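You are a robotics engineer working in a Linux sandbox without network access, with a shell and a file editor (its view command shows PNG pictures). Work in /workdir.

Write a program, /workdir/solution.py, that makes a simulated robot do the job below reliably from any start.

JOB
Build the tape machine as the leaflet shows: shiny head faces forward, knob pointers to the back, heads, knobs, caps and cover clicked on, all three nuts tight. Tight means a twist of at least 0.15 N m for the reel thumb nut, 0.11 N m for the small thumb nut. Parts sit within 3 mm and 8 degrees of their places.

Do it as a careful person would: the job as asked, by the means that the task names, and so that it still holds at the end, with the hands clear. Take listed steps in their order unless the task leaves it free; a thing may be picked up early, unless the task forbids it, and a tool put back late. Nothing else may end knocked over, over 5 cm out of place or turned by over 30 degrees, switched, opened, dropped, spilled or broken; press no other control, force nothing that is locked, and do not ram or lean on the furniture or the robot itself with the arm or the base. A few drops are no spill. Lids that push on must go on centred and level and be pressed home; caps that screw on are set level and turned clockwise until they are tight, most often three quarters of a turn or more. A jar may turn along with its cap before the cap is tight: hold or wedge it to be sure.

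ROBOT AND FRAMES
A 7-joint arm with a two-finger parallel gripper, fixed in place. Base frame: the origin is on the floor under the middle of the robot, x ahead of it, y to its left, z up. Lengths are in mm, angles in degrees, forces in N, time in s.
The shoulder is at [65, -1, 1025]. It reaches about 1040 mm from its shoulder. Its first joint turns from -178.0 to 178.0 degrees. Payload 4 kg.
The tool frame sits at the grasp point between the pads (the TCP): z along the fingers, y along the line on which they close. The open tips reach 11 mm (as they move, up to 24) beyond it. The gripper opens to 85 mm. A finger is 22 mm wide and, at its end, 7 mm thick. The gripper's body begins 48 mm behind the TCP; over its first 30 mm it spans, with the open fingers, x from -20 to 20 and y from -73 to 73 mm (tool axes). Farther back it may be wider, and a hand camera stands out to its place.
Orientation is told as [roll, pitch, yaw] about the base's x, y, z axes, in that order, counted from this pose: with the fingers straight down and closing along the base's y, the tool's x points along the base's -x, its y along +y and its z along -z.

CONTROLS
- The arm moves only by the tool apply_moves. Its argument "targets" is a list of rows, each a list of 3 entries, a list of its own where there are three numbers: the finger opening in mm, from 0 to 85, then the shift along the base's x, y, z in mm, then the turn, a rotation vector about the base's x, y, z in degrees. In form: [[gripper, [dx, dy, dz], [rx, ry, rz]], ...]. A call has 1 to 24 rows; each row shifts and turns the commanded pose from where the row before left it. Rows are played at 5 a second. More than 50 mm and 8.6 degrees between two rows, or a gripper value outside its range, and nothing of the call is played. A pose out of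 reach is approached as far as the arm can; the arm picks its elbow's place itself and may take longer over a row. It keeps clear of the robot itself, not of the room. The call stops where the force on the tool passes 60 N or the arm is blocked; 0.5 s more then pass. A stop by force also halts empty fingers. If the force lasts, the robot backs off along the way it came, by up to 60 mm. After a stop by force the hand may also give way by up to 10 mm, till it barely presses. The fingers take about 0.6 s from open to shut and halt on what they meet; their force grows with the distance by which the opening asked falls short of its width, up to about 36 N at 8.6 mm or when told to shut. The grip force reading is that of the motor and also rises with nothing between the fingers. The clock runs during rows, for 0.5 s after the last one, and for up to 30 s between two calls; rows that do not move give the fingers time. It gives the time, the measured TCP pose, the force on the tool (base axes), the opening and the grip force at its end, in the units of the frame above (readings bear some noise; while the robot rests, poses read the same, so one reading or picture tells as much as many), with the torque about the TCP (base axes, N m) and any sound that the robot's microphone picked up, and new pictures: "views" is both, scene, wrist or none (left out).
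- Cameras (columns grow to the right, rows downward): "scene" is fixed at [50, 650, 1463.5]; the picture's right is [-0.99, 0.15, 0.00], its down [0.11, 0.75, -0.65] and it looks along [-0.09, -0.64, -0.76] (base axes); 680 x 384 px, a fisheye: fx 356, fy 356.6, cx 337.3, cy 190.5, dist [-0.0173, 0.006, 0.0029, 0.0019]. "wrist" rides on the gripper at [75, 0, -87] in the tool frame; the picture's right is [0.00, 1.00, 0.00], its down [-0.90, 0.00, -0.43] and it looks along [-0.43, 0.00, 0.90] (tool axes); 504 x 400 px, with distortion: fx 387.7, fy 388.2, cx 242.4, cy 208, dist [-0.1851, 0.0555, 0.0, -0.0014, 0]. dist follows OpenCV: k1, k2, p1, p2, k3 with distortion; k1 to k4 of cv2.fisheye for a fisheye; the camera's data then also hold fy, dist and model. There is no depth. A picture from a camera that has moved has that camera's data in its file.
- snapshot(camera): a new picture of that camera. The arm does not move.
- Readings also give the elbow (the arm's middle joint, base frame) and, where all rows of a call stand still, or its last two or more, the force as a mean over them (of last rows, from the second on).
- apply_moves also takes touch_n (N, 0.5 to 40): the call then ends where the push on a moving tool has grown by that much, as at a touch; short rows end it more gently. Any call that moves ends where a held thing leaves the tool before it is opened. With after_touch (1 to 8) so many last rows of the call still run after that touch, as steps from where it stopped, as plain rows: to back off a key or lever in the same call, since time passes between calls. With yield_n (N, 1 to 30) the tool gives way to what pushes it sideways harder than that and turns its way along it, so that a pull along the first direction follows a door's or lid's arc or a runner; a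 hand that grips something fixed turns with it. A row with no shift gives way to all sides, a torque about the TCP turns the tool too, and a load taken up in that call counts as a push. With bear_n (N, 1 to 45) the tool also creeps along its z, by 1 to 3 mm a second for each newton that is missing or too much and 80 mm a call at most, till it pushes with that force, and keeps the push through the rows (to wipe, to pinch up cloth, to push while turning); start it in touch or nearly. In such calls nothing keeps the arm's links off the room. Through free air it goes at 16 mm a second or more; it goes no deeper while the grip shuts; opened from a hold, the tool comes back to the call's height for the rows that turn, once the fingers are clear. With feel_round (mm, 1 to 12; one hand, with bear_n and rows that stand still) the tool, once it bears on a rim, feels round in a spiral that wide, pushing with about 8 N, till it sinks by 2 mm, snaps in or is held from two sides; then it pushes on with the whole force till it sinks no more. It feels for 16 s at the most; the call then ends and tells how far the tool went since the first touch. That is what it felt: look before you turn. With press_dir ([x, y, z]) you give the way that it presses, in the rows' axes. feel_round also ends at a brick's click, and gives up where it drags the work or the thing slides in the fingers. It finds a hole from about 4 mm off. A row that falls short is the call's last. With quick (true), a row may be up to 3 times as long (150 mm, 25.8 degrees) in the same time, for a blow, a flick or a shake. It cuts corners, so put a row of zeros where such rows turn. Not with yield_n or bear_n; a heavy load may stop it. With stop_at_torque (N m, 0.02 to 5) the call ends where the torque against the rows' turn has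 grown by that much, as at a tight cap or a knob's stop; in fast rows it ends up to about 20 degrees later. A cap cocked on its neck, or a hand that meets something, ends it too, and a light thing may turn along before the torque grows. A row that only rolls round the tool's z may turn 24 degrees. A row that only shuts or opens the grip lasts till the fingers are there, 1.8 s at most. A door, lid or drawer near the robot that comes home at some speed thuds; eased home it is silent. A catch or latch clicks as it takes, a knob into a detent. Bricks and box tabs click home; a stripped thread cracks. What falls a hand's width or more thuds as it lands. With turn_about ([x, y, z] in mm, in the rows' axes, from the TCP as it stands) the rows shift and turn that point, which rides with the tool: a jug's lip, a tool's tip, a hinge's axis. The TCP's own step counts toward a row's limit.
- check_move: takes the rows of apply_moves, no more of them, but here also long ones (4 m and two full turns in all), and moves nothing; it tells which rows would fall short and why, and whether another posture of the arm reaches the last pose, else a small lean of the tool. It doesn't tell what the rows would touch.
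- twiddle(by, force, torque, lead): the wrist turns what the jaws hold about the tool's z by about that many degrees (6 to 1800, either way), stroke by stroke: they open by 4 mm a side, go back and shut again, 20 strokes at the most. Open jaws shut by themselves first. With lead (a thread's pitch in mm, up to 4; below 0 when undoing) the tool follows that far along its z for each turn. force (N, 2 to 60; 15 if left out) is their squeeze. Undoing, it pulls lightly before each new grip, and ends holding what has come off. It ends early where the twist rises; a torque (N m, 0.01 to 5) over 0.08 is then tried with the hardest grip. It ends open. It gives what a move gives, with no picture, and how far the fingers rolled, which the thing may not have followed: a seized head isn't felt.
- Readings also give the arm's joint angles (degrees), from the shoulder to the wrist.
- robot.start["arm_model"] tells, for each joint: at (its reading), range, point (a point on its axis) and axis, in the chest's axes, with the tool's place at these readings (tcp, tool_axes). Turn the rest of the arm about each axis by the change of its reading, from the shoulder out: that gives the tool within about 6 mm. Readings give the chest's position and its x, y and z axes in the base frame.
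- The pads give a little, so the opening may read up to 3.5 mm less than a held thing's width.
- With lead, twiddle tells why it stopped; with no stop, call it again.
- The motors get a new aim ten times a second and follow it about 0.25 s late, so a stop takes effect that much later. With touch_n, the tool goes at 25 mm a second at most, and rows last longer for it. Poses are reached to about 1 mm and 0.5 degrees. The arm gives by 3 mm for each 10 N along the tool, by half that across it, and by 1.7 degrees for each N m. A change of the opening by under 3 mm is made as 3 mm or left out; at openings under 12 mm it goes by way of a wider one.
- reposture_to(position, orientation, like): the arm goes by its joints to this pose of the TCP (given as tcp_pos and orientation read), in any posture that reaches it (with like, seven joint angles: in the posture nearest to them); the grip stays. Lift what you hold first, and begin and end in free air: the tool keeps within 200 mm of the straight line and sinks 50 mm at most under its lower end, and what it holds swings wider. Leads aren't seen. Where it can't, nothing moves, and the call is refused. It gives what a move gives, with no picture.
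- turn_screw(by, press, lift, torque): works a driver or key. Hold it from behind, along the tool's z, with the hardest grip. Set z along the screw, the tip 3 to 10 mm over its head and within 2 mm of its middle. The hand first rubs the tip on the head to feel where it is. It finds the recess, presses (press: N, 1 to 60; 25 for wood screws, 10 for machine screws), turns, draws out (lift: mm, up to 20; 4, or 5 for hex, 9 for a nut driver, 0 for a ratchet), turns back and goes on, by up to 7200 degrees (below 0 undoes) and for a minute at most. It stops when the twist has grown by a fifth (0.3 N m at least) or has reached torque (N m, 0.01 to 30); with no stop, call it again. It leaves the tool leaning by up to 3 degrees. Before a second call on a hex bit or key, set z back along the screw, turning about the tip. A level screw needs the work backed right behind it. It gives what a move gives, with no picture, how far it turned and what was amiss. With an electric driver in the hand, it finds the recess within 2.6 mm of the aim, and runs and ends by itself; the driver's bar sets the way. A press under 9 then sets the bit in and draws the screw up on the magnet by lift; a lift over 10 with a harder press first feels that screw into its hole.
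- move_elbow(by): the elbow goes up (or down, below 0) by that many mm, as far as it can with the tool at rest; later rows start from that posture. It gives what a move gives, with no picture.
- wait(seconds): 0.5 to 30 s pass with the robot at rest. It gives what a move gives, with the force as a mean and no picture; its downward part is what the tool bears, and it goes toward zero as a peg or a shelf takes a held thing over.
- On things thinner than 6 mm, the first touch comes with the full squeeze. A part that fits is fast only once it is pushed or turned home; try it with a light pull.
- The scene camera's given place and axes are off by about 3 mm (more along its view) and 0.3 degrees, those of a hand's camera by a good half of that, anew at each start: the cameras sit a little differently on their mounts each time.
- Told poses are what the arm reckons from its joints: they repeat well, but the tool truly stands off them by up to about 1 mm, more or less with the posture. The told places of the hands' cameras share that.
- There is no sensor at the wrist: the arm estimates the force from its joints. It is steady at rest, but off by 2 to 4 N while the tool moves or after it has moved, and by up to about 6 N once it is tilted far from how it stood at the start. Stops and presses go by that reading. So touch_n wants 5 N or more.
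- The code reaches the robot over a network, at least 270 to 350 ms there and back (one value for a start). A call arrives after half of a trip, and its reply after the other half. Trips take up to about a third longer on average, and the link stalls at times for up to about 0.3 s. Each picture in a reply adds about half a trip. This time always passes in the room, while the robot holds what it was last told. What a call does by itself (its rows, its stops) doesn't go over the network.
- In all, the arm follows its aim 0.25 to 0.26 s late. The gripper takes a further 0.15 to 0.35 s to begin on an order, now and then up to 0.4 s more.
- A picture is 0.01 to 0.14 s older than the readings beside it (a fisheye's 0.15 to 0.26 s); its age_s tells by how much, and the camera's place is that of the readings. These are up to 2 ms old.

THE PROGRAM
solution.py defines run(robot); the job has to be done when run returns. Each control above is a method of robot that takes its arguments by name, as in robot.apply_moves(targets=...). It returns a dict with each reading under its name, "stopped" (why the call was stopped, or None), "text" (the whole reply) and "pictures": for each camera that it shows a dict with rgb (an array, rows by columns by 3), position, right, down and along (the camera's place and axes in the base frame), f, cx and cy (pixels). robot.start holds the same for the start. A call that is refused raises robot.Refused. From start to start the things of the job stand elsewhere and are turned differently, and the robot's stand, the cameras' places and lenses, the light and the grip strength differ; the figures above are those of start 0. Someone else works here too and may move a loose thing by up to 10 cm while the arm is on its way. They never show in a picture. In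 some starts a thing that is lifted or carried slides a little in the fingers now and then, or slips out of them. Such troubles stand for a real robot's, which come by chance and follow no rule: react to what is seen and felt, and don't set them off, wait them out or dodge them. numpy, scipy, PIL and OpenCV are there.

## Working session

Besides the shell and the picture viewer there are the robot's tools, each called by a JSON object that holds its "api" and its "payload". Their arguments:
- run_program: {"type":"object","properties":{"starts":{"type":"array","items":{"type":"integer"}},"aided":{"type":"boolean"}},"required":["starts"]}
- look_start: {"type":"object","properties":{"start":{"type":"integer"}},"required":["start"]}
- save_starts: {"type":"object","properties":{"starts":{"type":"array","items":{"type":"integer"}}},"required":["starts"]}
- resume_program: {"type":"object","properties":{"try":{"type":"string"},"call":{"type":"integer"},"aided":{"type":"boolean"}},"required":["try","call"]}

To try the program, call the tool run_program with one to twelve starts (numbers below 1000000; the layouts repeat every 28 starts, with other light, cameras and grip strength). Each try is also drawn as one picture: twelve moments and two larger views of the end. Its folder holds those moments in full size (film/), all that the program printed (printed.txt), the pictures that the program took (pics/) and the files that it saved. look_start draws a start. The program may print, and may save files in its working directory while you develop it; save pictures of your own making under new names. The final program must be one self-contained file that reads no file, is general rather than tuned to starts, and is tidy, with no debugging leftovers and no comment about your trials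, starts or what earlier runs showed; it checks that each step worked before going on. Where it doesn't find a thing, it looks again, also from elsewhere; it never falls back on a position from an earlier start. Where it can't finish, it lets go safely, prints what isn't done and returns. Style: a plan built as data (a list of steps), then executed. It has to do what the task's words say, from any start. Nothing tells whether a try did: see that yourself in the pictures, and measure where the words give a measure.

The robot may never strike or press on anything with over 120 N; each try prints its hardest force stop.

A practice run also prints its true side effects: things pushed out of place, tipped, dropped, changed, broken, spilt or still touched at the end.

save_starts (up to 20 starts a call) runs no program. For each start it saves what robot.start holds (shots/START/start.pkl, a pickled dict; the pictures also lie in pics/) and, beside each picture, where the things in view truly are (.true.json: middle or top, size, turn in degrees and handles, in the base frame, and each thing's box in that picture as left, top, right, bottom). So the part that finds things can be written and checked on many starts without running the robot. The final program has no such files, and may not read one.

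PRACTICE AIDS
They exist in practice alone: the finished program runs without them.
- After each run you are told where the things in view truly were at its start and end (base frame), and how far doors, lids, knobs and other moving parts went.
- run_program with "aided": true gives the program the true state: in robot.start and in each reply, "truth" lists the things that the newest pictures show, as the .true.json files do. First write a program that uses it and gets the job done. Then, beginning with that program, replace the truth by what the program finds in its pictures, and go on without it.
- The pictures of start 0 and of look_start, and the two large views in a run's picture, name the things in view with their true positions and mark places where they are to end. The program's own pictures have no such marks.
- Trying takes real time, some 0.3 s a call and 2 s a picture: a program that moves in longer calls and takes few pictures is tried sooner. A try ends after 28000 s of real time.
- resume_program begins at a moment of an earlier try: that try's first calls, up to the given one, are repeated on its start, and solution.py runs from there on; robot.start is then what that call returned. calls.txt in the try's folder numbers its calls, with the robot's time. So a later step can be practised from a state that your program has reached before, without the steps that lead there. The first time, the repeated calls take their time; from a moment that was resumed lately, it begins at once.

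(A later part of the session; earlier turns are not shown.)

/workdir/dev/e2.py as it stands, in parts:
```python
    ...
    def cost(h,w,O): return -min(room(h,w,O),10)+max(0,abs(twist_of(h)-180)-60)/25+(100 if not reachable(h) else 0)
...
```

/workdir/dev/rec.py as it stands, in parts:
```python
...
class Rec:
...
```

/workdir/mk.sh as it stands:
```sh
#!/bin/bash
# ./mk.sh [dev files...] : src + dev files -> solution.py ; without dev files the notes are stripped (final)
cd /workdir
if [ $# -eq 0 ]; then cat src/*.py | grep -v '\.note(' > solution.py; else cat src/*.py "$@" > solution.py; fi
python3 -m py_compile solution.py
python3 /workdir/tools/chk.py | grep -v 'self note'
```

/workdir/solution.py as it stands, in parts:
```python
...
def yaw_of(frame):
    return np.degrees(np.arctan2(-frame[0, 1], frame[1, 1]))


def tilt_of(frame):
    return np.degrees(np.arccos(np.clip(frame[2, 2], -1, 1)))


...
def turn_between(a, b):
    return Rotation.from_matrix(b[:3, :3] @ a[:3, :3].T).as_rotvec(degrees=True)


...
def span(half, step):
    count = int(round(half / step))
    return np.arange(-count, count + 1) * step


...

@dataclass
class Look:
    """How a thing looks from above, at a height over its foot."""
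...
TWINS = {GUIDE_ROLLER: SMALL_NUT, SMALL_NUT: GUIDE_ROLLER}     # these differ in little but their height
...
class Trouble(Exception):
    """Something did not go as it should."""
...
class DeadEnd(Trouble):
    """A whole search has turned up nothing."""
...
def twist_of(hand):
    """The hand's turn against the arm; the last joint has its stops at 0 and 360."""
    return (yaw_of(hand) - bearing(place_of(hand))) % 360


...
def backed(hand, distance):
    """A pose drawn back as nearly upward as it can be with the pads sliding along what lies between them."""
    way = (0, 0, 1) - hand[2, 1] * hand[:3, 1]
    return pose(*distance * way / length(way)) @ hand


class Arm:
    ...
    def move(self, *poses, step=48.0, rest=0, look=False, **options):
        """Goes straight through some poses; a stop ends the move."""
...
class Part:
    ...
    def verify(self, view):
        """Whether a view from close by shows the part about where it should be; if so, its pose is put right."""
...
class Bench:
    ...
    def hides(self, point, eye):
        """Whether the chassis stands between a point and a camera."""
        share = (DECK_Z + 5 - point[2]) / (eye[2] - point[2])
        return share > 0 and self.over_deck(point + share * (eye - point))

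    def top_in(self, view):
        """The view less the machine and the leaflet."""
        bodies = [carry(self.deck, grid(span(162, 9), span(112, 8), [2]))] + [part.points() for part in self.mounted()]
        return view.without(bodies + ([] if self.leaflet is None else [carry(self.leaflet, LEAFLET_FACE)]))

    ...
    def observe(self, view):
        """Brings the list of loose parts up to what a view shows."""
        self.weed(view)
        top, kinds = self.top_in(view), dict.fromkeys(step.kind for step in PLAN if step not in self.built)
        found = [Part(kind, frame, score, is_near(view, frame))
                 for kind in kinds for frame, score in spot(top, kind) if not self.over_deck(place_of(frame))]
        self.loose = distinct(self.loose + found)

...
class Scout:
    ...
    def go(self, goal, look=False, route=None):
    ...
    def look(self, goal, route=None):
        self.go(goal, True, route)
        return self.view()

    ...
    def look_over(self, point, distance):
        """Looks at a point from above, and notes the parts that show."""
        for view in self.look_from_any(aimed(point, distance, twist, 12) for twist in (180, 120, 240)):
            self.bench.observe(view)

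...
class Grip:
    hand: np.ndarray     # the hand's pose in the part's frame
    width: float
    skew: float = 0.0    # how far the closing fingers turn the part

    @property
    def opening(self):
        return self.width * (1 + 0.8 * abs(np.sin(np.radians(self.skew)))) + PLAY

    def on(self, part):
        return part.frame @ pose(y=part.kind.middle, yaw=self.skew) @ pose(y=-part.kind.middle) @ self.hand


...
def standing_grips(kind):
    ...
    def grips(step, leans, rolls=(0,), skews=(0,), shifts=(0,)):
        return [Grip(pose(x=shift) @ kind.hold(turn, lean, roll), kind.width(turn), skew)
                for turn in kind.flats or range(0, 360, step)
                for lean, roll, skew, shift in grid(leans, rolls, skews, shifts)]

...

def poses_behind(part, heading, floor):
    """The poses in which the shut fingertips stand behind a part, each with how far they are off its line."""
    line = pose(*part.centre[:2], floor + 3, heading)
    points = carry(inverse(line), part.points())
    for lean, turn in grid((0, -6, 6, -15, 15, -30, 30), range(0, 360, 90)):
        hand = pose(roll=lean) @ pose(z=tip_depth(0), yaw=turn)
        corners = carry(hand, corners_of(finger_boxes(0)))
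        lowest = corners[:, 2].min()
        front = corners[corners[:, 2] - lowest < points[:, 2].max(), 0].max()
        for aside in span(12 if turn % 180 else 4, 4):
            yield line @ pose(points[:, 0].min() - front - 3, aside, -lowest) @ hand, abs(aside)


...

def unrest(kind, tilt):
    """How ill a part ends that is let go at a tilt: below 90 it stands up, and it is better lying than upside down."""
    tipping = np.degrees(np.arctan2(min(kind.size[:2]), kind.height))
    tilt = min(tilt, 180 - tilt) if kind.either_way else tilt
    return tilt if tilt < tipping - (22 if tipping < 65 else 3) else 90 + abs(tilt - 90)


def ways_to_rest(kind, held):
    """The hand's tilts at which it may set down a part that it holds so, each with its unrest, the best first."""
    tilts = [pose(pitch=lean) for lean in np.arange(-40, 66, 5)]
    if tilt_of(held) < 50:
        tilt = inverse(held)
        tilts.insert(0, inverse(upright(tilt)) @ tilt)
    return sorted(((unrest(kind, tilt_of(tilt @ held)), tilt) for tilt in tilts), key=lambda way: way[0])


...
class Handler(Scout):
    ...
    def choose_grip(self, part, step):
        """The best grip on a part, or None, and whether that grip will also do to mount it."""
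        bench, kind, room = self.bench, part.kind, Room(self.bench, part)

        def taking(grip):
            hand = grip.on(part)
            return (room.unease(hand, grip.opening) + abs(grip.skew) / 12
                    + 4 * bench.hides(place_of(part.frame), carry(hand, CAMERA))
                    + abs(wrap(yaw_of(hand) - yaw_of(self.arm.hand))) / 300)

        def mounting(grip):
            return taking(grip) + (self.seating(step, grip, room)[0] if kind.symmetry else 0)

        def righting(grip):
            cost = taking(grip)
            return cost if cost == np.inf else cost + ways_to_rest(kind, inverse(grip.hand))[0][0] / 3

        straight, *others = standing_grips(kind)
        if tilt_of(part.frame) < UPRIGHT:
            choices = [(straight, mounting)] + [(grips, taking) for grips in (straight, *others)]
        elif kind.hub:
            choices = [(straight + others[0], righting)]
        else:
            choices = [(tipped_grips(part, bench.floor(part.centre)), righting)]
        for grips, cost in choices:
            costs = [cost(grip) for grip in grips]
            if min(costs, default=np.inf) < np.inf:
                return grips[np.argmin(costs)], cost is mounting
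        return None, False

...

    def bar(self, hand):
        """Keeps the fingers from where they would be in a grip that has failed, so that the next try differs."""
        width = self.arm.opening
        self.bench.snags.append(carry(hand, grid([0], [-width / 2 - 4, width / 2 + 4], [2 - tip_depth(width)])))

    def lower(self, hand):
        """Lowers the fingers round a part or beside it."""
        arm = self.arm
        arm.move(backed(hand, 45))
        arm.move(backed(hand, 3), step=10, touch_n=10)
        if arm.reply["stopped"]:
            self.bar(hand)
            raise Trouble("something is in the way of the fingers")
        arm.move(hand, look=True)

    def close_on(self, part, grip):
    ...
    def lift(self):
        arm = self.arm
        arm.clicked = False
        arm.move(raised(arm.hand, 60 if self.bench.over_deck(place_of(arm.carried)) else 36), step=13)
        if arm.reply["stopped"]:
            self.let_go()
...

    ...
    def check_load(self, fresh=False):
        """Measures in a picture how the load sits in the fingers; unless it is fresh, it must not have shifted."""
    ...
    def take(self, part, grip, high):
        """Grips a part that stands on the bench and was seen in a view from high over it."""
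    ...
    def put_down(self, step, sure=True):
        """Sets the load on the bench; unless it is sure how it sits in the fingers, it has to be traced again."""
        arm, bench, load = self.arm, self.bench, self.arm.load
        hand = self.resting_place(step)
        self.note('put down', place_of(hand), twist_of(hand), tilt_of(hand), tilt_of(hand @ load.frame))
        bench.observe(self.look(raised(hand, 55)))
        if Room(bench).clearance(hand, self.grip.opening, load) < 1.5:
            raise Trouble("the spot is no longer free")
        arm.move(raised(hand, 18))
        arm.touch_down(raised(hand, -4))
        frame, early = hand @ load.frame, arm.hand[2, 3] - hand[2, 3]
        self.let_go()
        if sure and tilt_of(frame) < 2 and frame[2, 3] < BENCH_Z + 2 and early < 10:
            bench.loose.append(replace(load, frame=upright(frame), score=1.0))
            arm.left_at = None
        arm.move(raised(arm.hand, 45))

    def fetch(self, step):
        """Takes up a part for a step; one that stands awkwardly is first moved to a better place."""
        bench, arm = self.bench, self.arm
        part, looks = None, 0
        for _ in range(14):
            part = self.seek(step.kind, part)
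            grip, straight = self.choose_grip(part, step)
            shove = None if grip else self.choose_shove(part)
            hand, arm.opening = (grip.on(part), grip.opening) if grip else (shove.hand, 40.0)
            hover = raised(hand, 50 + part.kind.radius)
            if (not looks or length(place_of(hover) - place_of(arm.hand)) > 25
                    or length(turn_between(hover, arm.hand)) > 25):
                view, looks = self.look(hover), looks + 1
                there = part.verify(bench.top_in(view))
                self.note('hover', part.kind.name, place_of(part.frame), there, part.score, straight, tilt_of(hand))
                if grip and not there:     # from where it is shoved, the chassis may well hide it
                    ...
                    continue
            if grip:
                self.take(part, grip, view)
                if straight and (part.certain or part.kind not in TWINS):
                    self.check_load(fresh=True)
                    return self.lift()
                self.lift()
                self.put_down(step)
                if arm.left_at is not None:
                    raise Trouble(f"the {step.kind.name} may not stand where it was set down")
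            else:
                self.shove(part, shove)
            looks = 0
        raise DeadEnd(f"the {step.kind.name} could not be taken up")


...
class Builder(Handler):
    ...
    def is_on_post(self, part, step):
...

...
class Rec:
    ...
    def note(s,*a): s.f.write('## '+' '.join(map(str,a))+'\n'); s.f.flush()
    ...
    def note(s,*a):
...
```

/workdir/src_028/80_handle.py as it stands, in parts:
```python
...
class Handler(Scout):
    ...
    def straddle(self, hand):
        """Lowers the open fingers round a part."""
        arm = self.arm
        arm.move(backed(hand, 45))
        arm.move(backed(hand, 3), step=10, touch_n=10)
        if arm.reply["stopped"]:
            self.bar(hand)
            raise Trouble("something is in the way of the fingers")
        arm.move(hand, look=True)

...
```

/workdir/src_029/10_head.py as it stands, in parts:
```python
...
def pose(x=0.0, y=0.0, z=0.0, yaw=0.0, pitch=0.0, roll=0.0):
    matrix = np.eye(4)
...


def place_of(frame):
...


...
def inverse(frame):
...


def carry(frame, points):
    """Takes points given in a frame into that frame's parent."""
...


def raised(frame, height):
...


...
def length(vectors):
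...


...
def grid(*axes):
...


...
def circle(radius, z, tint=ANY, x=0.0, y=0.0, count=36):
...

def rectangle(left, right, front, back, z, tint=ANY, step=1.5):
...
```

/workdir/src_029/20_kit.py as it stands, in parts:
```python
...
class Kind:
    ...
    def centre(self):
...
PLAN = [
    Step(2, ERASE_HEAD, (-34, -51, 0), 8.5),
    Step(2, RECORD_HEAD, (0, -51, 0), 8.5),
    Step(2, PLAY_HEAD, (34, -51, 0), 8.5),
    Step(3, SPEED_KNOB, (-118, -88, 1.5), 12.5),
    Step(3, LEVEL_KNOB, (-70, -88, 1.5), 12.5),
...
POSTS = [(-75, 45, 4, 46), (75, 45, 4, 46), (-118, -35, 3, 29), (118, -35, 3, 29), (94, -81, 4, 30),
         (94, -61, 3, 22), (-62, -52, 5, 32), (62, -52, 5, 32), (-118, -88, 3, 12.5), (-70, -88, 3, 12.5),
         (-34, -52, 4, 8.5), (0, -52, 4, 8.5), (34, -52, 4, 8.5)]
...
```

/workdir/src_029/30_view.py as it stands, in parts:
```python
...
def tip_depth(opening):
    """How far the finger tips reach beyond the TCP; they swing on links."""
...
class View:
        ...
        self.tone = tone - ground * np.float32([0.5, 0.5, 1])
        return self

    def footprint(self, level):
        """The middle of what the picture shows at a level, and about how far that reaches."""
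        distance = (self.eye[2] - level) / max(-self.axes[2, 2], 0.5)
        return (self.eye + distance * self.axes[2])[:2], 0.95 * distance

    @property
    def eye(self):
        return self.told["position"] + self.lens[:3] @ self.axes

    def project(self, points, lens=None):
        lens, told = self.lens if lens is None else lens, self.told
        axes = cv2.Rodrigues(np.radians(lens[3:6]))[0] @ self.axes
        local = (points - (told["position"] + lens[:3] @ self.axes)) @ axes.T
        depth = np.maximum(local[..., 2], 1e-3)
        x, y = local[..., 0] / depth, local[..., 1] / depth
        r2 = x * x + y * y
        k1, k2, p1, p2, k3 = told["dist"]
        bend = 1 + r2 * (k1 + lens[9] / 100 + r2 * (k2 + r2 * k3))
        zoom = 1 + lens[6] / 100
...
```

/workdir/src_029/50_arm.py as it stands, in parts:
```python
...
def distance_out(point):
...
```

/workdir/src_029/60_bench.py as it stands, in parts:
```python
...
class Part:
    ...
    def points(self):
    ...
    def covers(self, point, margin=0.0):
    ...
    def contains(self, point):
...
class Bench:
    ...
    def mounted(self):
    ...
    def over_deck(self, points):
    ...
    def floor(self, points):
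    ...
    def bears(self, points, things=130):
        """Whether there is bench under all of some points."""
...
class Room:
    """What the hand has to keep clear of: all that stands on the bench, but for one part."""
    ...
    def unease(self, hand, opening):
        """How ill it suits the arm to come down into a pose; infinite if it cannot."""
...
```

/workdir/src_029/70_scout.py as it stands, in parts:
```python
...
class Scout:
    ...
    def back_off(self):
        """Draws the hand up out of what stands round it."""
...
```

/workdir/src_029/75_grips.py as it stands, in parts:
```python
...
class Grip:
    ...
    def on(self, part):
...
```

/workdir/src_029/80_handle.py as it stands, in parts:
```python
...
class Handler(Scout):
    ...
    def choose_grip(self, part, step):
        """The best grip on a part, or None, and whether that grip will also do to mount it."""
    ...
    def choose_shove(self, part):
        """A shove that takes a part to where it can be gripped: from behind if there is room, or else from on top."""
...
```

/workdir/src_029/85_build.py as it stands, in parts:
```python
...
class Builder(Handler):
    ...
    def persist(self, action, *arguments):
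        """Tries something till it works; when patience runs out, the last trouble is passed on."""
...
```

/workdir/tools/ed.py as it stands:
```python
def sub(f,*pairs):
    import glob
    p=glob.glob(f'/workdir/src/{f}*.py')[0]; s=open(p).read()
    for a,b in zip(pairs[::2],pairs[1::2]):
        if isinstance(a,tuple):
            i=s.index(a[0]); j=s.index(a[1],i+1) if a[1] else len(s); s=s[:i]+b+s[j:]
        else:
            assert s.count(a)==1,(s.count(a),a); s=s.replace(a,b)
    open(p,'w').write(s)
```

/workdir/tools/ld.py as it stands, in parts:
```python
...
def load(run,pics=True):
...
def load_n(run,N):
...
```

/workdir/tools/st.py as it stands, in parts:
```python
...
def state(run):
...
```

```bash
cd /workdir; cat > /tmp/rough.py <<'EOF'
def rough_grips(part):
    """Grips that get hold of a part anyhow, with any spot of the pads: they will do to lift it out of a tight place."""
    grips, to_part = [], inverse(part.frame)
    for yaw, roll in grid(range(0, 360, 10), ROLLS):
        aim = pose(*part.centre, yaw, roll=roll)
        width = np.ptp(carry(inverse(aim), part.points())[:, 1])
        grips += [Grip(to_part @ aim @ pose(pitch=lean) @ pose(off, 0, tip_depth(width) - 3), width)
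                  for lean, off in grid(LEANS, OFFS) if width < 70]
    return grips
ROLLS=(0,-10,10); LEANS=(0,-8,8,-20,20,-35,35); OFFS=(0,-7,7)
EOF
cat > tools/mc2.py <<'EOF'
exec(open('/workdir/tools/ld.py').read())
import time,collections
K={s.kind.name:s.kind for s in PLAN}
rng=np.random.default_rng(int(sys.argv[1])); N=int(sys.argv[2])
runs=sorted(glob.glob('/workdir/runs/02[46]*/state.pkl'))
class R: start=load_n('024_start504029',2)[0][3]
out=[]; res=collections.Counter()
for it in range(N):
    run_=runs[rng.integers(len(runs))]; S=pickle.load(open(run_,'rb')); i=rng.integers(18); step=PLAN[i]; k=step.kind
    b=Builder(R); b.note=lambda *a:None
    need=[s.kind for s in PLAN[i+1:]]; loose=[]
    for n,f,s in S['loose']:
        if K[n] in need: need.remove(K[n]); loose.append(Part(K[n],f,s))
    b.bench=B=Bench(S['deck'],S['leaflet'],S['bare'],loose); B.built=PLAN[:i]
    room=Room(B); tree=KDTree(room.points)
    where=rng.choice(['wall','wall','deck','part']) if loose else 'wall'
    for tr in range(3000):
        tilt=rng.choice([0,90,90,180]) if k.radius<20 else 0
        rot=pose(yaw=rng.uniform(0,360))@pose(roll=tilt)@pose(yaw=90*rng.integers(4))
        if where=='part':
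            q=loose[rng.integers(len(loose))]; c=q.centre+np.r_[rng.uniform(-1,1,2)*(q.kind.radius+k.radius+10),0]
        else: c=carry(B.deck,np.r_[rng.uniform(-1,1,2)*(172+k.radius,122+k.radius),0])
        if bool(B.over_deck(c))!=(where=='deck'): continue
        f=pose(*c[:2],0)@rot@pose(*-k.centre); p=Part(k,f); p.frame=raised(f,B.floor(c)-p.points()[:,2].min())
        P=p.points(); L=np.abs(carry(inverse(B.deck),P)[:,:2]); dw=np.maximum(L[:,0]-162,L[:,1]-110).min()
        if where!='deck' and (dw<0 or not B.bears(P)): continue
        if where=='deck' and not B.over_deck(P).all(): continue
        if any(o.covers(x) for o in loose+B.mounted() for x in [p.centre]) or any(p.covers(x) and tilt!=90 for x in carry(B.deck,np.array(POSTS)[:,:3]*(1,1,0))): continue
        if any(o.contains(x) for o in loose+B.mounted() if length(o.centre-p.centre)<o.kind.radius+k.radius+10 for x in P[::3]): continue
        d=tree.query(P)[0].min()
        if where=='wall':
            if dw<4: break
        elif 1<d<5 and KDTree(room.points[:,:2]).query(p.centre[:2])[0]>min(k.size[:2])/2-1: break
    else: continue
    g,_=b.choose_grip(p,step)
    res[str(where),bool(g)]+=1
    if not g: out.append((run_,i,str(where),int(tilt),p.frame,[(o.kind.name,o.frame) for o in loose]))
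print(sorted(res.items())); pickle.dump(out,open(f'/tmp/hard{sys.argv[1]}.pkl','wb'))
EOF
(timeout 550 python3 tools/mc2.py 1 350 & timeout 550 python3 tools/mc2.py 2 350; wait)
```

```text
[(('deck', False), 16), (('deck', True), 61), (('part', False), 24), (('part', True), 62), (('wall', False), 109), (('wall', True), 74)]
[(('deck', False), 19), (('deck', True), 73), (('part', False), 15), (('part', True), 59), (('wall', False), 95), (('wall', True), 83)]
```

```bash
cd /workdir; cat > tools/mc3.py <<'EOF'
exec(open('/workdir/tools/ld.py').read())
import time,collections
if 'rough_grips' not in globals(): exec(open('/tmp/rough.py').read())
exec(sys.argv[2] if len(sys.argv)>2 else '')
K={s.kind.name:s.kind for s in PLAN}
class R: start=load_n('024_start504029',2)[0][3]
res=collections.Counter(); T=[]; left=[]
for case in pickle.load(open(f'/tmp/hard{sys.argv[1]}.pkl','rb')):
    run_,i,where,tilt,frame,loose=case
    S=pickle.load(open(run_,'rb')); b=Builder(R); b.note=lambda *a:None
    b.bench=B=Bench(S['deck'],S['leaflet'],S['bare'],[Part(K[n],f) for n,f in loose]); B.built=PLAN[:i]
    p=Part(PLAN[i].kind,frame); room=Room(B,p); t=time.time()
    G=rough_grips(p); c=[room.unease(g.on(p),g.opening) for g in G]; T.append(time.time()-t)
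    ok=min(c,default=np.inf)<np.inf; r='rough'
    if not ok:
        try: r='top' if b.choose_shove(p).on_top else 'shove'
        except Trouble: r='none'
        except AttributeError: r='none'
        left.append(case); print(r,where,p.kind.name,tilt,carry(inverse(B.deck),p.centre).round(),round(distance_out(p.centre)),i,flush=True)
    res[where,r]+=1
print(sorted(res.items()),np.mean(T),max(T)); pickle.dump(left,open(f'/tmp/left{sys.argv[1]}.pkl','wb'))
EOF
(timeout 570 python3 tools/mc3.py 1 > /tmp/o1 & timeout 570 python3 tools/mc3.py 2 > /tmp/o2; wait); cat /tmp/o1 /tmp/o2
```

```text
none wall speed knob 180 [-149.  123.  -49.] 703 3
shove wall roller cap 90 [  56. -120.  -49.] 427 9
shove wall roller cap 90 [174.  29. -49.] 501 9
none wall rubber pinch roller 0 [-136.  124.  -49.] 265 7
shove wall playback head 90 [  89. -121.  -49.] 422 2
shove wall roller cap 90 [-118. -119.  -49.] 407 10
top wall reel thumb nut 180 [-122.  127.  -51.] 265 17
top wall roller cap 180 [-173. -100.  -52.] 707 10
shove wall level knob 0 [-106. -123.  -49.] 400 4
shove wall reel platter 0 [ 58. 142. -53.] 291 12
shove wall roller cap 0 [   1. -120.  -52.] 387 10
none wall roller cap 180 [-119. -119.  -52.] 689 10
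shove wall roller cap 0 [103. 123. -52.] 631 9
shove wall small thumb nut 180 [ 94. 124. -52.] 310 8
none wall rubber pinch roller 0 [ 104. -126.  -49.] 734 7
shove wall roller cap 90 [170. -47. -49.] 455 10
shove wall roller cap 180 [173.  37. -52.] 597 9
top deck roller cap 90 [-49. -75.   9.] 436 10
none wall guide roller 90 [-176.  -59.  -47.] 732 6
shove wall small thumb nut 90 [ -49. -122.  -47.] 410 8
shove deck roller cap 0 [ -97. -102.    6.] 489 9
none wall record head 180 [-31. 122. -48.] 596 1
none wall reel thumb nut 180 [ 164. -124.  -51.] 747 16
none wall record head 90 [ 20. 123. -49.] 590 1
top wall reel thumb nut 90 [-136.  126.  -45.] 701 16
none wall guide roller 90 [-178.  -29.  -47.] 643 5
shove deck reel thumb nut 180 [-90. -29.   7.] 641 16
top part erase head 90 [ 90. 144. -49.] 290 0
shove wall roller cap 90 [113. 118. -49.] 501 9
shove wall small thumb nut 90 [-128. -119.  -47.] 414 8
shove wall roller cap 90 [ -28. -122.  -49.] 270 10
top part head cover 0 [-88. 153. -53.] 705 11
shove wall speed knob 90 [  43. -122.  -47.] 282 3
none wall reel thumb nut 90 [ -53. -123.  -45.] 269 17
none wall guide roller 0 [-154.  124.  -49.] 723 6
shove wall speed knob 90 [173.  -3. -47.] 539 3
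none part head cover 0 [-230.  258.  -53.] 800 11
[(('deck', 'rough'), 13), (('deck', 'shove'), 2), (('deck', 'top'), 1), (('part', 'none'), 1), (('part', 'rough'), 21), (('part', 'top'), 2), (('wall', 'none'), 11), (('wall', 'rough'), 78), (('wall', 'shove'), 17), (('wall', 'top'), 3)] 1.057793316425093 5.8874945640563965
shove wall head cover 0 [  89. -132.  -53.] 383 11
top deck reel thumb nut 90 [120. -63.  13.] 463 16
shove wall speed knob 180 [ 105. -123.  -49.] 665 3
shove deck roller cap 180 [-101. -101.    6.] 451 10
top deck roller cap 90 [ 88. -51.   9.] 592 9
shove wall reel thumb nut 180 [ -89. -123.  -51.] 394 16
none wall speed knob 90 [-176. -106.  -47.] 749 3
top wall roller cap 0 [173. -96. -52.] 723 9
top deck roller cap 90 [-67. -66.   9.] 422 10
shove wall roller cap 180 [ 39. 122. -52.] 478 9
top deck roller cap 0 [-89. -76.   6.] 499 10
shove wall roller cap 90 [  46. -123.  -49.] 381 9
shove wall reel thumb nut 90 [ -0. 119. -45.] 596 17
none wall speed knob 90 [-148.  122.  -47.] 701 3
shove wall playback head 90 [-122.  123.  -49.] 664 2
none wall guide roller 90 [-146. -127.  -46.] 729 5
top wall erase head 90 [ 40. 124. -49.] 310 0
shove deck rubber pinch roller 180 [110. -67.   9.] 391 7
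shove wall roller cap 90 [-122.  121.  -49.] 519 10
none wall erase head 180 [-130. -127.  -48.] 727 0
none wall roller cap 180 [ 17. 122. -52.] 623 9
shove wall head cover 0 [193.  -0. -53.] 542 11
top wall small thumb nut 180 [-176.  112.  -52.] 721 8
top wall reel thumb nut 180 [-177.   93.  -50.] 699 17
shove wall head cover 0 [-181.  -50.  -53.] 476 11
none wall roller cap 0 [-128.  119.  -52.] 690 9
shove deck small thumb nut 0 [111. -63.   6.] 404 8
[(('deck', 'rough'), 12), (('deck', 'shove'), 3), (('deck', 'top'), 4), (('part', 'rough'), 15), (('wall', 'none'), 6), (('wall', 'rough'), 75), (('wall', 'shove'), 10), (('wall', 'top'), 4)] 1.0753752482953922 4.487485885620117
```

```bash
cd /workdir; for d in runs/024_start50* runs/02[6-9]_start504*; do echo -n "$(basename $d): drops $(grep -c -E 'TROUBLE (DROPPED|the part slipped)' $d/calls.log) nogrip $(grep -c -E '^## (shoved|rescue False|TROUBLE there is no room)' $d/calls.log); "; done; echo
cat > /tmp/rough.py <<'EOF'
def rough_grips(part, heading):
    """Grips that get hold of a part anyhow, with any spot of the pads: they will do to lift it out of a tight place."""
    grips, to_part = [], inverse(part.frame)
    for yaw, roll in grid(heading + np.arange(0, 360, 10), ROLLS):
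        aim = pose(*part.centre, yaw, roll=roll)
        _, y, z = carry(inverse(aim), part.points()).T
        width, high = np.ptp(y), 0.6 * z.max()
        rises = (0, high) if np.ptp(y[z > high]) > width - 1.5 else (0,)
        grips += [Grip(to_part @ aim @ pose(z=rise, pitch=lean) @ pose(off, 0, tip_depth(width) - 2.5), width)
                  for rise, lean, off in grid(rises, LEANS, OFFS) if width < 70]
    return grips
ROLLS=(0,-10,10); LEANS=(0,-6,6,-13,13,-22,22,-35,35); OFFS=(0,-8,8)
CHASSIS_TOP = rectangle(-162, 162, -110.5, 110.5, 2, step=5.0)[:, :3]
CHASSIS_POINTS = np.vstack(
    [CHASSIS_TOP - (0, 0, depth) for depth in (0, 17, 34, 52)]
    + [circle(radius, z, x=x, y=y, count=6)[:, :3] for x, y, radius, height in POSTS
       for z in np.arange(height, 0, -10)])
Bench.over_deck=lambda self,points:(np.abs((points - place_of(self.deck)) @ self.deck[:3, :2]) < (162, 110.5)).all(-1)
EOF
sed -i 's/G=rough_grips(p);/G=rough_grips(p,yaw_of(B.deck));/' tools/mc3.py; cp /tmp/left1.pkl /tmp/hard11.pkl; cp /tmp/left2.pkl /tmp/hard12.pkl
(timeout 570 python3 tools/mc3.py 11 > /tmp/o1 & timeout 570 python3 tools/mc3.py 12 > /tmp/o2; wait); cat /tmp/o1 /tmp/o2
```

```text
024_start504026: drops 12 nogrip 3; 024_start504027: drops 3 nogrip 0; 024_start504028: drops 6 nogrip 6; 024_start504029: drops 2 nogrip 13; 024_start504030: drops 10 nogrip 0; 024_start504031: drops 2 nogrip 0; 024_start504032: drops 9 nogrip 2; 024_start504033: drops 4 nogrip 6; 024_start504034: drops 11 nogrip 2; 024_start504035: drops 9 nogrip 1; 024_start504036: drops 8 nogrip 0; 024_start504037: drops 2 nogrip 1; 026_start504038: drops 7 nogrip 0; 026_start504040: drops 8 nogrip 0; 026_start504042: drops 1 nogrip 0; 026_start504044: drops 5 nogrip 0; 026_start504046: drops 7 nogrip 1; 026_start504048: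 drops 3 nogrip 15; 027_start504048: drops 5 nogrip 4; 028_start504048: drops 6 nogrip 0; 028_start504053: drops 9 nogrip 3; 028_start504056: drops 10 nogrip 0; 029_start504048: drops 11 nogrip 2; 
none wall speed knob 180 [-149.  123.  -49.] 703 3
top wall roller cap 180 [-173. -100.  -52.] 707 10
none wall roller cap 180 [-119. -119.  -52.] 689 10
none wall rubber pinch roller 0 [ 104. -126.  -49.] 734 7
top deck roller cap 90 [-49. -75.   9.] 436 10
none wall guide roller 90 [-176.  -59.  -47.] 732 6
top wall reel thumb nut 90 [-136.  126.  -45.] 701 16
none wall guide roller 90 [-178.  -29.  -47.] 643 5
shove deck reel thumb nut 180 [-90. -29.   7.] 641 16
top part erase head 90 [ 90. 144. -49.] 290 0
shove wall roller cap 90 [ -28. -122.  -49.] 270 10
top part head cover 0 [-88. 153. -53.] 705 11
top wall reel thumb nut 90 [ -53. -123.  -45.] 269 17
none wall guide roller 0 [-154.  124.  -49.] 723 6
shove wall speed knob 90 [173.  -3. -47.] 539 3
none part head cover 0 [-230.  258.  -53.] 800 11
[(('deck', 'rough'), 1), (('deck', 'shove'), 1), (('deck', 'top'), 1), (('part', 'none'), 1), (('part', 'top'), 2), (('wall', 'none'), 6), (('wall', 'rough'), 20), (('wall', 'shove'), 2), (('wall', 'top'), 3)] 0.8152069916596284 4.606730937957764
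shove wall head cover 0 [  89. -132.  -53.] 383 11
top deck roller cap 90 [ 88. -51.   9.] 592 9
none wall speed knob 90 [-176. -106.  -47.] 749 3
top wall roller cap 0 [173. -96. -52.] 723 9
top deck roller cap 0 [-89. -76.   6.] 499 10
none wall speed knob 90 [-148.  122.  -47.] 701 3
top wall erase head 90 [ 40. 124. -49.] 310 0
none wall erase head 180 [-130. -127.  -48.] 727 0
shove wall head cover 0 [193.  -0. -53.] 542 11
shove wall head cover 0 [-181.  -50.  -53.] 476 11
none wall roller cap 0 [-128.  119.  -52.] 690 9
shove deck small thumb nut 0 [111. -63.   6.] 404 8
[(('deck', 'rough'), 4), (('deck', 'shove'), 1), (('deck', 'top'), 2), (('wall', 'none'), 4), (('wall', 'rough'), 11), (('wall', 'shove'), 3), (('wall', 'top'), 2)] 1.5041142481344718 5.956485986709595
```

```bash
cd /workdir; python3 - <<'EOF'
import json,glob
j=json.load(open(sorted(glob.glob('shots/*/pics/*scene*.true.json'))[0]))
T=j if isinstance(j,list) else j.get('things') or j
for t in T:
    if 'chassis' in str(t.get('name')): print(t)
EOF
grep -n -A12 '^def rectangle' src/10_head.py; grep -n 'CHASSIS_TOP\|KDTree\|112' src/*.py
```

```text
{'name': 'tape machine chassis', 'centre': [340.0, 369.0, 792.0], 'size': [324.0, 224.0, 104.0], 'yaw': -45.0, 'tilt': 0, 'foot_top_z': [740.0, 844.0], 'box': [104, 233, 281, 414]}
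97:def rectangle(left, right, front, back, z, tint=ANY, step=1.5):
98-    corners = np.array([(left, front, z), (right, front, z), (right, back, z), (left, back, z)], float)
99-    sides = []
100-    for a, b in zip(corners, np.roll(corners, -1, 0)):
101-        count = max(1, int(length(b - a) / step) - 1)
102-        points = np.linspace(a, b, count + 2)[1:-1]
103-        normal = np.cross(b - a, (0, 0, 1)) / length(b - a)
104-        sides.append(np.c_[points, np.tile([*normal, *tint], (count, 1))])
105-    return np.vstack(sides)
106-
107-
108-# A tone is the logarithm of red over green, of blue over green and of the brightness, each less that
109-# of the bench's top close by. A paint is its tone, its tone with a sheen on it, and how far they may be off.
src/10_head.py:19:from scipy.spatial import KDTree
src/30_view.py:42:    counts = KDTree(seen[:, :2]).query_ball_point(tried[:, :2], 0.04, return_length=True)
src/60_bench.py:13:CHASSIS_TOP = rectangle(-162, 162, -112, 112, 2, step=5.0)[:, :3]
src/60_bench.py:15:    [CHASSIS_TOP - (0, 0, depth) for depth in (0, 17, 34, 52)]
src/60_bench.py:102:        return (np.abs((points - place_of(self.deck)) @ self.deck[:3, :2]) < (162, 112)).all(-1)
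src/60_bench.py:114:        bodies = [carry(self.deck, grid(span(162, 9), span(112, 8), [2]))] + [part.points() for part in self.mounted()]
src/60_bench.py:173:        return places[KDTree(Room(self).points[:, :2]).query(places[:, :2])[0] > radius]
src/80_handle.py:51:        others, floor = KDTree(room.points), bench.floor(part.centre)
```

```bash
cd /workdir; python3 - <<'EOF'
exec(open('/workdir/tools/ed.py').read())
sub('60',
'''CHASSIS_TOP = rectangle(-162, 162, -112, 112, 2, step=5.0)[:, :3]
''','''CHASSIS_TOP = np.vstack([rectangle(left, right, -half, half, 2, step=4.0)[:, :3]
                         for left, right, half in ((-162, -150, 112), (-150, 150, 110.5), (150, 162, 112))])
''')
sub('75',
'''    skew: float = 0.0    # how far the closing fingers turn the part
''','''    skew: float = 0.0    # how far the closing fingers turn the part
    risk: float = 0.0    # how unsure a hold it gives
''',
('@dataclass\nclass Shove','@cache'),'',
'''kind.width(turn), skew)
''','''kind.width(turn), skew, abs(skew) / 12)
''',
('def poses_behind','def unrest'),'''def rough_grips(part, heading):
    """The grips that get hold of a part anyhow, with any spot of the pads: they do to lift it out of a tight place."""
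    to_part = inverse(part.frame)
    for yaw, roll in grid(heading + np.arange(0, 360, 10), (0, -10, 10)):
        aim = pose(*part.centre, yaw, roll=roll)
        _, y, z = carry(inverse(aim), part.points()).T
        width, high = np.ptp(y), 0.6 * z.max()
        if width < 70:
            rises = (0, high) if np.ptp(y[z > high]) > width - 1.5 else (0,)
            for rise, lean, off in grid(rises, (0, -6, 6, -13, 13, -22, 22, -35, 35), span(8, 4)):
                hand = aim @ pose(z=rise, pitch=lean) @ pose(off, 0, tip_depth(width) - 2.5)
                yield Grip(to_part @ hand, width, risk=width / 2 + rise + off ** 2 / 8)


''',
'np.arctan2(min(kind.size[:2]), kind.height)','np.arctan2(kind.size[0], kind.height)',
'''    tilts = [pose(pitch=lean) for lean in np.arange(-40, 66, 5)]
''','''    more = 20 * kind.is_long     # stood on its end, it keeps the hand well off the bench
    tilts = [pose(pitch=lean) for lean in np.arange(-40 - more, 66 + more, 5)]
''')
sub('20','''    @property
    def wall(self):''','''    @property
    def is_long(self):
        return self.size[0] > 2 * self.size[1]

    @property
    def wall(self):''')
sub('80',
'''        """The best grip on a part, or None, and whether that grip will also do to mount it."""''',
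'''        """The best grip on a part, and whether that grip will also do to mount it."""''',
'+ abs(grip.skew) / 12','+ grip.risk',
('        for grips, cost in choices:','    def bar('),'''        for grips, cost in choices + [(rough_grips(part, yaw_of(bench.deck)), taking)]:
            least, grip = min(((cost(grip), grip) for grip in grips), key=lambda each: each[0], default=(np.inf, None))
            if least < np.inf:
                return grip, cost is mounting
        bench.snags.clear()
        self.arm.left_at = part.centre
        raise DeadEnd(f"there is no room to grip the {kind.name}")

''',
'"""Lowers the fingers round a part or beside it."""','"""Lowers the open fingers round a part."""',
'''        arm.move(raised(arm.hand, 45))

    def fetch''','''        topples = load.kind.is_long and tilt_of(frame) > 20     # it falls against the hand, which has to give way
        arm.move(arm.hand @ pose(z=120) if topples else raised(arm.hand, 45), step=15 if topples else 48)

    def fetch''',
('            shove = None if grip',None),'''            hand, arm.opening = grip.on(part), grip.opening
            hover = raised(hand, 50 + part.kind.radius)
            if (not looks or length(place_of(hover) - place_of(arm.hand)) > 25
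                    or length(turn_between(hover, arm.hand)) > 25):
                view, looks = self.look(hover), looks + 1
                there = part.verify(bench.top_in(view)) or bench.hides(place_of(part.frame), view.eye)
                self.note('hover', part.kind.name, place_of(part.frame), there, part.score, straight, tilt_of(hand))
                if not there:
                    bench.loose.remove(part)
                    self.bar(hand)
                    self.look_over(place_of(part.frame), 310)
                    looks = 0
                    continue
                if looks < 4:     # after that, the choice only wavers between grips that are as good as each other
                    bench.observe(view)
                    continue
            self.take(part, grip, view)
            if straight and (part.certain or part.kind not in TWINS):
                self.check_load(fresh=True)
                return self.lift()
            self.lift()
            self.put_down(step)
            if arm.left_at is not None:
                raise Trouble(f"the {step.kind.name} may not stand where it was set down")
            looks = 0
        raise DeadEnd(f"the {step.kind.name} could not be taken up")
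''')
sub('85',
('        shove = None if grip','        if arm.left_at is not None:\n            raise Trouble(f"the {step.kind.name} does not stand'),
'''        hand, arm.opening = grip.on(part), grip.opening
        self.note('rescue', grip.risk, twist_of(hand), tilt_of(hand), self.is_on_post(part, step))
        self.go(backed(hand, 60))
        self.lower(hand)
        self.close_on(part, grip)
        if self.is_on_post(part, step) and not self.regripped:
            self.regripped = True
            return True
        self.lift()
        self.put_down(step)
''')
EOF
./mk.sh; awk 'length>120' solution.py; grep -n 'def without' -A22 src/30_view.py; grep -n 'def shows' -A10 src/30_view.py
```

```text
67:    def without(self, bodies):
68-        """The view less what lies behind some convex bodies, each given by its points."""
69-        view = copy(self)
70-        view.clear = self.clear.copy()
71-        for points in bodies:
72-            pixels = self.project(points)
73-            pixels = pixels[pixels[:, 0] > -999]
74-            if len(pixels) > 2:
75-                cv2.fillConvexPoly(view.clear, cv2.convexHull(pixels.round().astype(np.int32)), 0)
76-        return view
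77-
78-    def balance(self, bench):
79-        """Takes the light's colour and its shadows out of the picture's tones."""
80-        tone = tones(self.rgb) - np.float32(bench)
81-        weight = ((length(tone[..., :2]) < 0.1) * self.clear)[..., None]
82-        ground = np.zeros(3, np.float32)
83-        for blur in (61, 15):
84-            ground = ((cv2.blur(cv2.blur(tone * weight, (blur, blur)), (blur, blur)) + 0.02 * ground)
85-                      / (cv2.blur(cv2.blur(weight, (blur, blur)), (blur, blur))[..., None] + 0.02))
86-        self.tone = tone - ground * np.float32([0.5, 0.5, 1])
87-        return self
88-
89-    def footprint(self, level):
114:    def shows(self, points):
115-        return sample(self.clear, self.project(points)) > 0.99
116-
117-    def trace(self, outline, frame, lens=None):
118-        """The outline's pixels and its outward normals in the picture."""
119-        pixels = self.project(carry(frame, outline[:, :3]), lens)
120-        along = self.project(carry(frame, outline[:, :3] + 0.1 * np.cross((0, 0, 1), outline[:, 3:6])), lens) - pixels
121-        normals = np.c_[-along[:, 1], along[:, 0]]
122-        return pixels, normals / (length(normals)[:, None] + 1e-9)
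123-
124-    def edges(self, outline, frame, reach, lens=None):
```

```bash
cd /workdir; python3 - <<'EOF'
exec(open('/workdir/tools/ed.py').read())
sub('80','''                there = part.verify(bench.top_in(view)) or bench.hides(place_of(part.frame), view.eye)
''','''                there = part.verify(bench.top_in(view)) or part.close and bench.hides(place_of(part.frame), view.eye)
''')
EOF
cat > dev/e13.py <<'EOF'

# ---- dev runner: one step from a resumed moment
CASES={616038:('029',11,(166,482)),616004:('029',10,(479,511)),616062:('029',3,(337,82))}
def run(robot):
    st=int(os.getcwd().split('start')[-1].split('_')[0][:6]); rb=Rec(robot); r,i,at=CASES[st]
    def note(s,*a):
        if a[0]=='TROUBLE': print(rb.n,str(a[1])[4:44],end='; ')
        rb.note(*[round(float(x),2) if isinstance(x,(float,np.floating)) else x for x in a])
    Builder.note=note
    S=pickle.load(open(f'/workdir/runs/{r}_start{st}/state.pkl','rb')); K={s.kind.name:s.kind for s in PLAN}
    b=Builder(rb); need=[s.kind for s in PLAN[i+1:]]
    b.bench=Bench(S['deck'],S['leaflet'],S['bare'],[Part(K[n],f,s) for n,f,s in S['loose'] if K[n] in need]); b.bench.built=PLAN[:i]
    b.arm.lens[:]=S['lens']; b.tone=S['tone']; b.arm.left_at=np.array([*at,750.]); b.back_off()
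    try: b.persist(b.mount,PLAN[i]); print('OK')
    except Trouble as t: print('FAILED',t)
    b.arm.move(b.arm.hand,look=True)
    print('cpu',round(time.process_time()),'calls',rb.n)
EOF
./mk.sh dev/rec.py dev/e13.py; for r in 616038 616004 616062; do grep -B1 'TROUBLE DROPPED' runs/029_start$r/calls.log | grep -E '^[0-9]' | cut -c1-60 | tail -2; done; tail -3 runs/029_start616004/calls.txt | cut -c1-200;  tail -8 runs/029_start616004/calls.log | cut -c1-100
```

```text
522 t1761.1 mv {d: [0,0,0],g: 29.6,n: 3} -> [352.1,525.0,831
608 t2024.6 mv {d: [0,0,0],g: 39.9,n: 3} -> [174.7,467.1,840
95 t259.3 mv {d: [0,0,0],g: 30.7,n: 3} -> [334.1,496.1,829.0
326 t993.8 mv {d: [0,0,0],g: 29.6,n: 3} -> [501.0,496.0,836.
52 t169.6 mv {d: [0,0,0],g: 30.8,n: 3} -> [594.4,197.0,832.9
130 t379.7 mv {d: [0,0,0],g: 33.6,n: 3} -> [330.5,69.0,833.1
346 1066.8 s apply_moves
347 1074.4 s apply_moves
348 1075.9 s apply_moves
346 t1066.8 mv {d: [8.7,14.7,115.0],g: 26.0,n: 8} -> [421.8,598.0,941.4] [-0.4,12.0,-121.4] F[0.5,-0
## TROUBLE there is no room to grip the roller cap
## TROUBLE there is no room to grip the roller cap
## TROUBLE there is no room to grip the roller cap
## TROUBLE there is no room to grip the roller cap
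## TROUBLE there is no room to grip the roller cap
347 t1074.4 mv {d: [-0.0,0.0,60.0],g: 26.0,n: 2} -> [421.4,597.9,1000.9] [-0.4,11.9,-121.3] F[0.2,0.
348 t1075.9 mv {d: [0.0,0.0,0.0],g: 26.0,n: 3} -> [421.5,598.0,1001.2] [-0.4,12.0,-121.4] F[0.4,1.3,
```

{"api": "resume_program", "payload": {"try": "029_start616062", "call": 130, "aided": true}}

```text
start 616062: the program crashed; ended at 441 s after 16 calls; force stops 0; side effects: td knob1 is still touched; picture: runs/030_start616062/film.png
truly, at the start (base frame, mm): tape machine chassis middle [462.0, 121.0, 792.0], turned 85.0 degrees; reel platter middle [433.0, 543.0, 745.0], turned 60.0 degrees; full reel middle [522.0, 401.0, 752.0], turned 159.0 degrees; guide roller middle [422.0, 465.0, 749.0], turned 48.0 degrees; reel platter middle [607.0, -147.0, 745.0], turned 10.0 degrees; empty reel middle [630.0, -281.0, 752.0], turned 53.0 degrees; guide roller middle [364.0, -144.0, 749.0], turned -14.0 degrees; rubber pinch roller middle [371.0, -251.0, 749.0], turned -124.0 degrees; reel thumb nut middle [681.0, 118.0, 747.0], turned -17.0 degrees; roller cap middle [530.0, 507.0, 746.0], turned -92.0 degrees; speed knob middle [619.0, 222.0, 749.0], turned -117.0 degrees; reel thumb nut middle [442.0, -147.0, 747.0], turned -2.0 degrees; level knob middle [520.0, -120.0, 749.0], turned 154.0 degrees; erase head middle [268.0, 178.0, 750.0], turned -75.0 degrees; record head middle [623.0, 24.0, 750.0], turned 168.0 degrees; playback head middle [396.0, 378.0, 750.0], turned 42.0 degrees
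truly, at the end (base frame, mm): tape machine chassis middle [462.0, 121.0, 792.0], turned 85.0 degrees; reel platter middle [433.0, 543.0, 745.0], turned 60.0 degrees; full reel middle [522.0, 401.0, 752.0], turned 159.0 degrees; guide roller middle [422.0, 465.0, 749.0], turned 48.0 degrees; reel platter middle [607.0, -147.0, 745.0], turned 10.0 degrees; empty reel middle [630.0, -281.0, 752.0], turned 53.0 degrees; guide roller middle [364.0, -144.0, 749.0], turned -14.0 degrees; rubber pinch roller middle [371.0, -251.0, 749.0], turned -124.0 degrees; reel thumb nut middle [681.0, 118.0, 747.0], turned -17.0 degrees; roller cap middle [530.0, 507.0, 746.0], turned -92.0 degrees; speed knob middle [336.0, 82.0, 752.0], turned 144.0 degrees; level knob middle [520.0, -120.0, 749.0], turned 154.0 degrees; erase head middle [512.0, 82.0, 808.0], turned 85.0 degrees; record head middle [515.0, 116.0, 808.0], turned 85.0 degrees; playback head middle [518.0, 149.0, 808.0], turned 85.0 degrees; head cover middle [329.0, 401.0, 745.0], turned -78.0 degrees
Traceback (most recent call last):
  File "solution.py", line 2038, in run
    try: b.persist(b.mount,PLAN[i]); print('OK')
         ~~~~~~~~~^^^^^^^^^^^^^^^^^
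  File "solution.py", line 1963, in persist
    return action(*arguments)
  File "solution.py", line 1944, in mount
    if self.arm.left_at is not None and self.retrieve(step):
                                        ~~~~~~~~~~~~~^^^^^^
  File "solution.py", line 1834, in retrieve
    self.close_on(part, grip)
    ~~~~~~~~~~~~~^^^^^^^^^^^^
  File "solution.py", line 1680, in close_on
    self.mirages += [part.centre] * (arm.width < grip.width / 2)
                    ~~~~~~~~~~~~~~^~~~~~~~~~~~~~~~~~~~~~~~~~~~~~
TypeError: can't multiply sequence by non-int of type 'numpy.bool'
```

{"api": "resume_program", "payload": {"try": "029_start616004", "call": 348, "aided": true}}

```text
start 616004: the program ran to its end; ended at 1628 s after 122 calls; force stops 0; side effects: none; picture: runs/031_start616004/film.png
truly, at the start (base frame, mm): tape machine chassis middle [466.0, 366.0, 792.0], turned 140.0 degrees; reel platter middle [457.0, 617.0, 745.0], turned 40.0 degrees; full reel middle [199.0, 640.0, 752.0], turned -89.0 degrees; guide roller middle [269.0, 488.0, 749.0], turned -78.0 degrees; reel platter middle [594.0, 106.0, 745.0], turned 123.0 degrees; empty reel middle [851.0, 148.0, 752.0], turned 36.0 degrees; guide roller middle [518.0, 17.0, 749.0], turned -124.0 degrees; rubber pinch roller middle [674.0, 200.0, 749.0], turned -40.0 degrees; reel thumb nut middle [193.0, 343.0, 747.0], turned 148.0 degrees; roller cap middle [413.0, 202.0, 746.0], turned -76.0 degrees; speed knob middle [192.0, 472.0, 749.0], turned 44.0 degrees; reel thumb nut middle [332.0, 196.0, 747.0], turned -77.0 degrees; roller cap middle [698.0, 61.0, 746.0], turned -180.0 degrees; level knob middle [733.0, 15.0, 749.0], turned 37.0 degrees; erase head middle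 [221.0, 406.0, 750.0], turned 162.0 degrees; record head middle [569.0, 168.0, 750.0], turned -100.0 degrees
truly, at the end (base frame, mm): tape machine chassis middle [466.0, 366.0, 792.0], turned 140.0 degrees; reel platter middle [457.0, 617.0, 745.0], turned 40.0 degrees; full reel middle [199.0, 640.0, 752.0], turned -89.0 degrees; guide roller middle [399.0, 469.0, 809.0], turned -158.0 degrees; reel platter middle [594.0, 106.0, 745.0], turned 123.0 degrees; empty reel middle [851.0, 148.0, 752.0], turned 36.0 degrees; guide roller middle [579.0, 317.0, 809.0], turned -155.0 degrees; rubber pinch roller middle [447.0, 489.0, 809.0], turned -11.0 degrees; reel thumb nut middle [193.0, 343.0, 747.0], turned 148.0 degrees; roller cap middle [579.0, 317.0, 825.0], turned -170.0 degrees; speed knob middle [613.0, 358.0, 809.0], turned 139.0 degrees; reel thumb nut middle [332.0, 196.0, 747.0], turned -77.0 degrees; roller cap middle [479.0, 511.0, 746.0], turned -107.0 degrees; level knob middle [577.0, 388.0, 809.0], turned 140.0 degrees; erase head middle [527.0, 385.0, 808.0], turned 140.0 degrees; record head middle [501.0, 407.0, 808.0], turned 140.0 degrees
9 e is no room to grip the roller cap; 49 roller cap is nowhere to be seen; 50 e is no room to grip the roller cap; 87 roller cap is nowhere to be seen; 90 e is no room to grip the roller cap; 121 roller cap is nowhere to be seen; FAILED the roller cap is nowhere to be seen
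cpu 141 calls 122
```

{"api": "resume_program", "payload": {"try": "029_start616038", "call": 608, "aided": true}}

```text
start 616038: the program ran to its end; ended at 2227 s after 60 calls; force stops 0; side effects: none; picture: runs/032_start616038/film.png
truly, at the start (base frame, mm): tape machine chassis middle [338.0, 378.0, 792.0], turned -45.0 degrees; reel platter middle [329.0, 696.0, 745.0], turned 55.0 degrees; full reel middle [-28.0, 588.0, 752.0], turned 58.0 degrees; guide roller middle [307.0, 622.0, 749.0], turned -121.0 degrees; reel platter middle [478.0, 474.0, 745.0], turned 22.0 degrees; empty reel middle [726.0, 198.0, 752.0], turned 63.0 degrees; guide roller middle [424.0, 97.0, 749.0], turned -10.0 degrees; rubber pinch roller middle [486.0, 131.0, 749.0], turned 128.0 degrees; reel thumb nut middle [247.0, 217.0, 747.0], turned -74.0 degrees; roller cap middle [243.0, 679.0, 746.0], turned -164.0 degrees; speed knob middle [211.0, 289.0, 749.0], turned 162.0 degrees; reel thumb nut middle [300.0, 189.0, 747.0], turned 8.0 degrees; roller cap middle [383.0, 123.0, 746.0], turned 30.0 degrees; level knob middle [581.0, 55.0, 749.0], turned 78.0 degrees; erase head middle [253.0, 730.0, 750.0], turned -121.0 degrees; record head middle [469.0, 74.0, 750.0], turned -133.0 degrees
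truly, at the end (base frame, mm): tape machine chassis middle [338.0, 379.0, 792.0], turned -45.0 degrees; reel platter middle [329.0, 696.0, 745.0], turned 55.0 degrees; full reel middle [-28.0, 588.0, 752.0], turned 58.0 degrees; guide roller middle [397.0, 271.0, 809.0], turned 173.0 degrees; reel platter middle [478.0, 474.0, 745.0], turned 22.0 degrees; empty reel middle [726.0, 198.0, 752.0], turned 63.0 degrees; guide roller middle [230.0, 437.0, 809.0], turned 5.0 degrees; rubber pinch roller middle [347.0, 256.0, 809.0], turned 173.0 degrees; reel thumb nut middle [247.0, 217.0, 747.0], turned -74.0 degrees; roller cap middle [230.0, 438.0, 825.0], turned -168.0 degrees; speed knob middle [192.0, 400.0, 809.0], turned -43.0 degrees; reel thumb nut middle [300.0, 189.0, 747.0], turned 8.0 degrees; roller cap middle [396.0, 271.0, 825.0], turned -1.0 degrees; level knob middle [226.0, 366.0, 809.0], turned -44.0 degrees; small thumb nut middle [347.0, 255.0, 825.0], turned 101.0 degrees; head cover middle [301.0, 342.0, 828.0], turned -45.0 degrees
22 head cover does not stand on the bench; OK
cpu 57 calls 60
```

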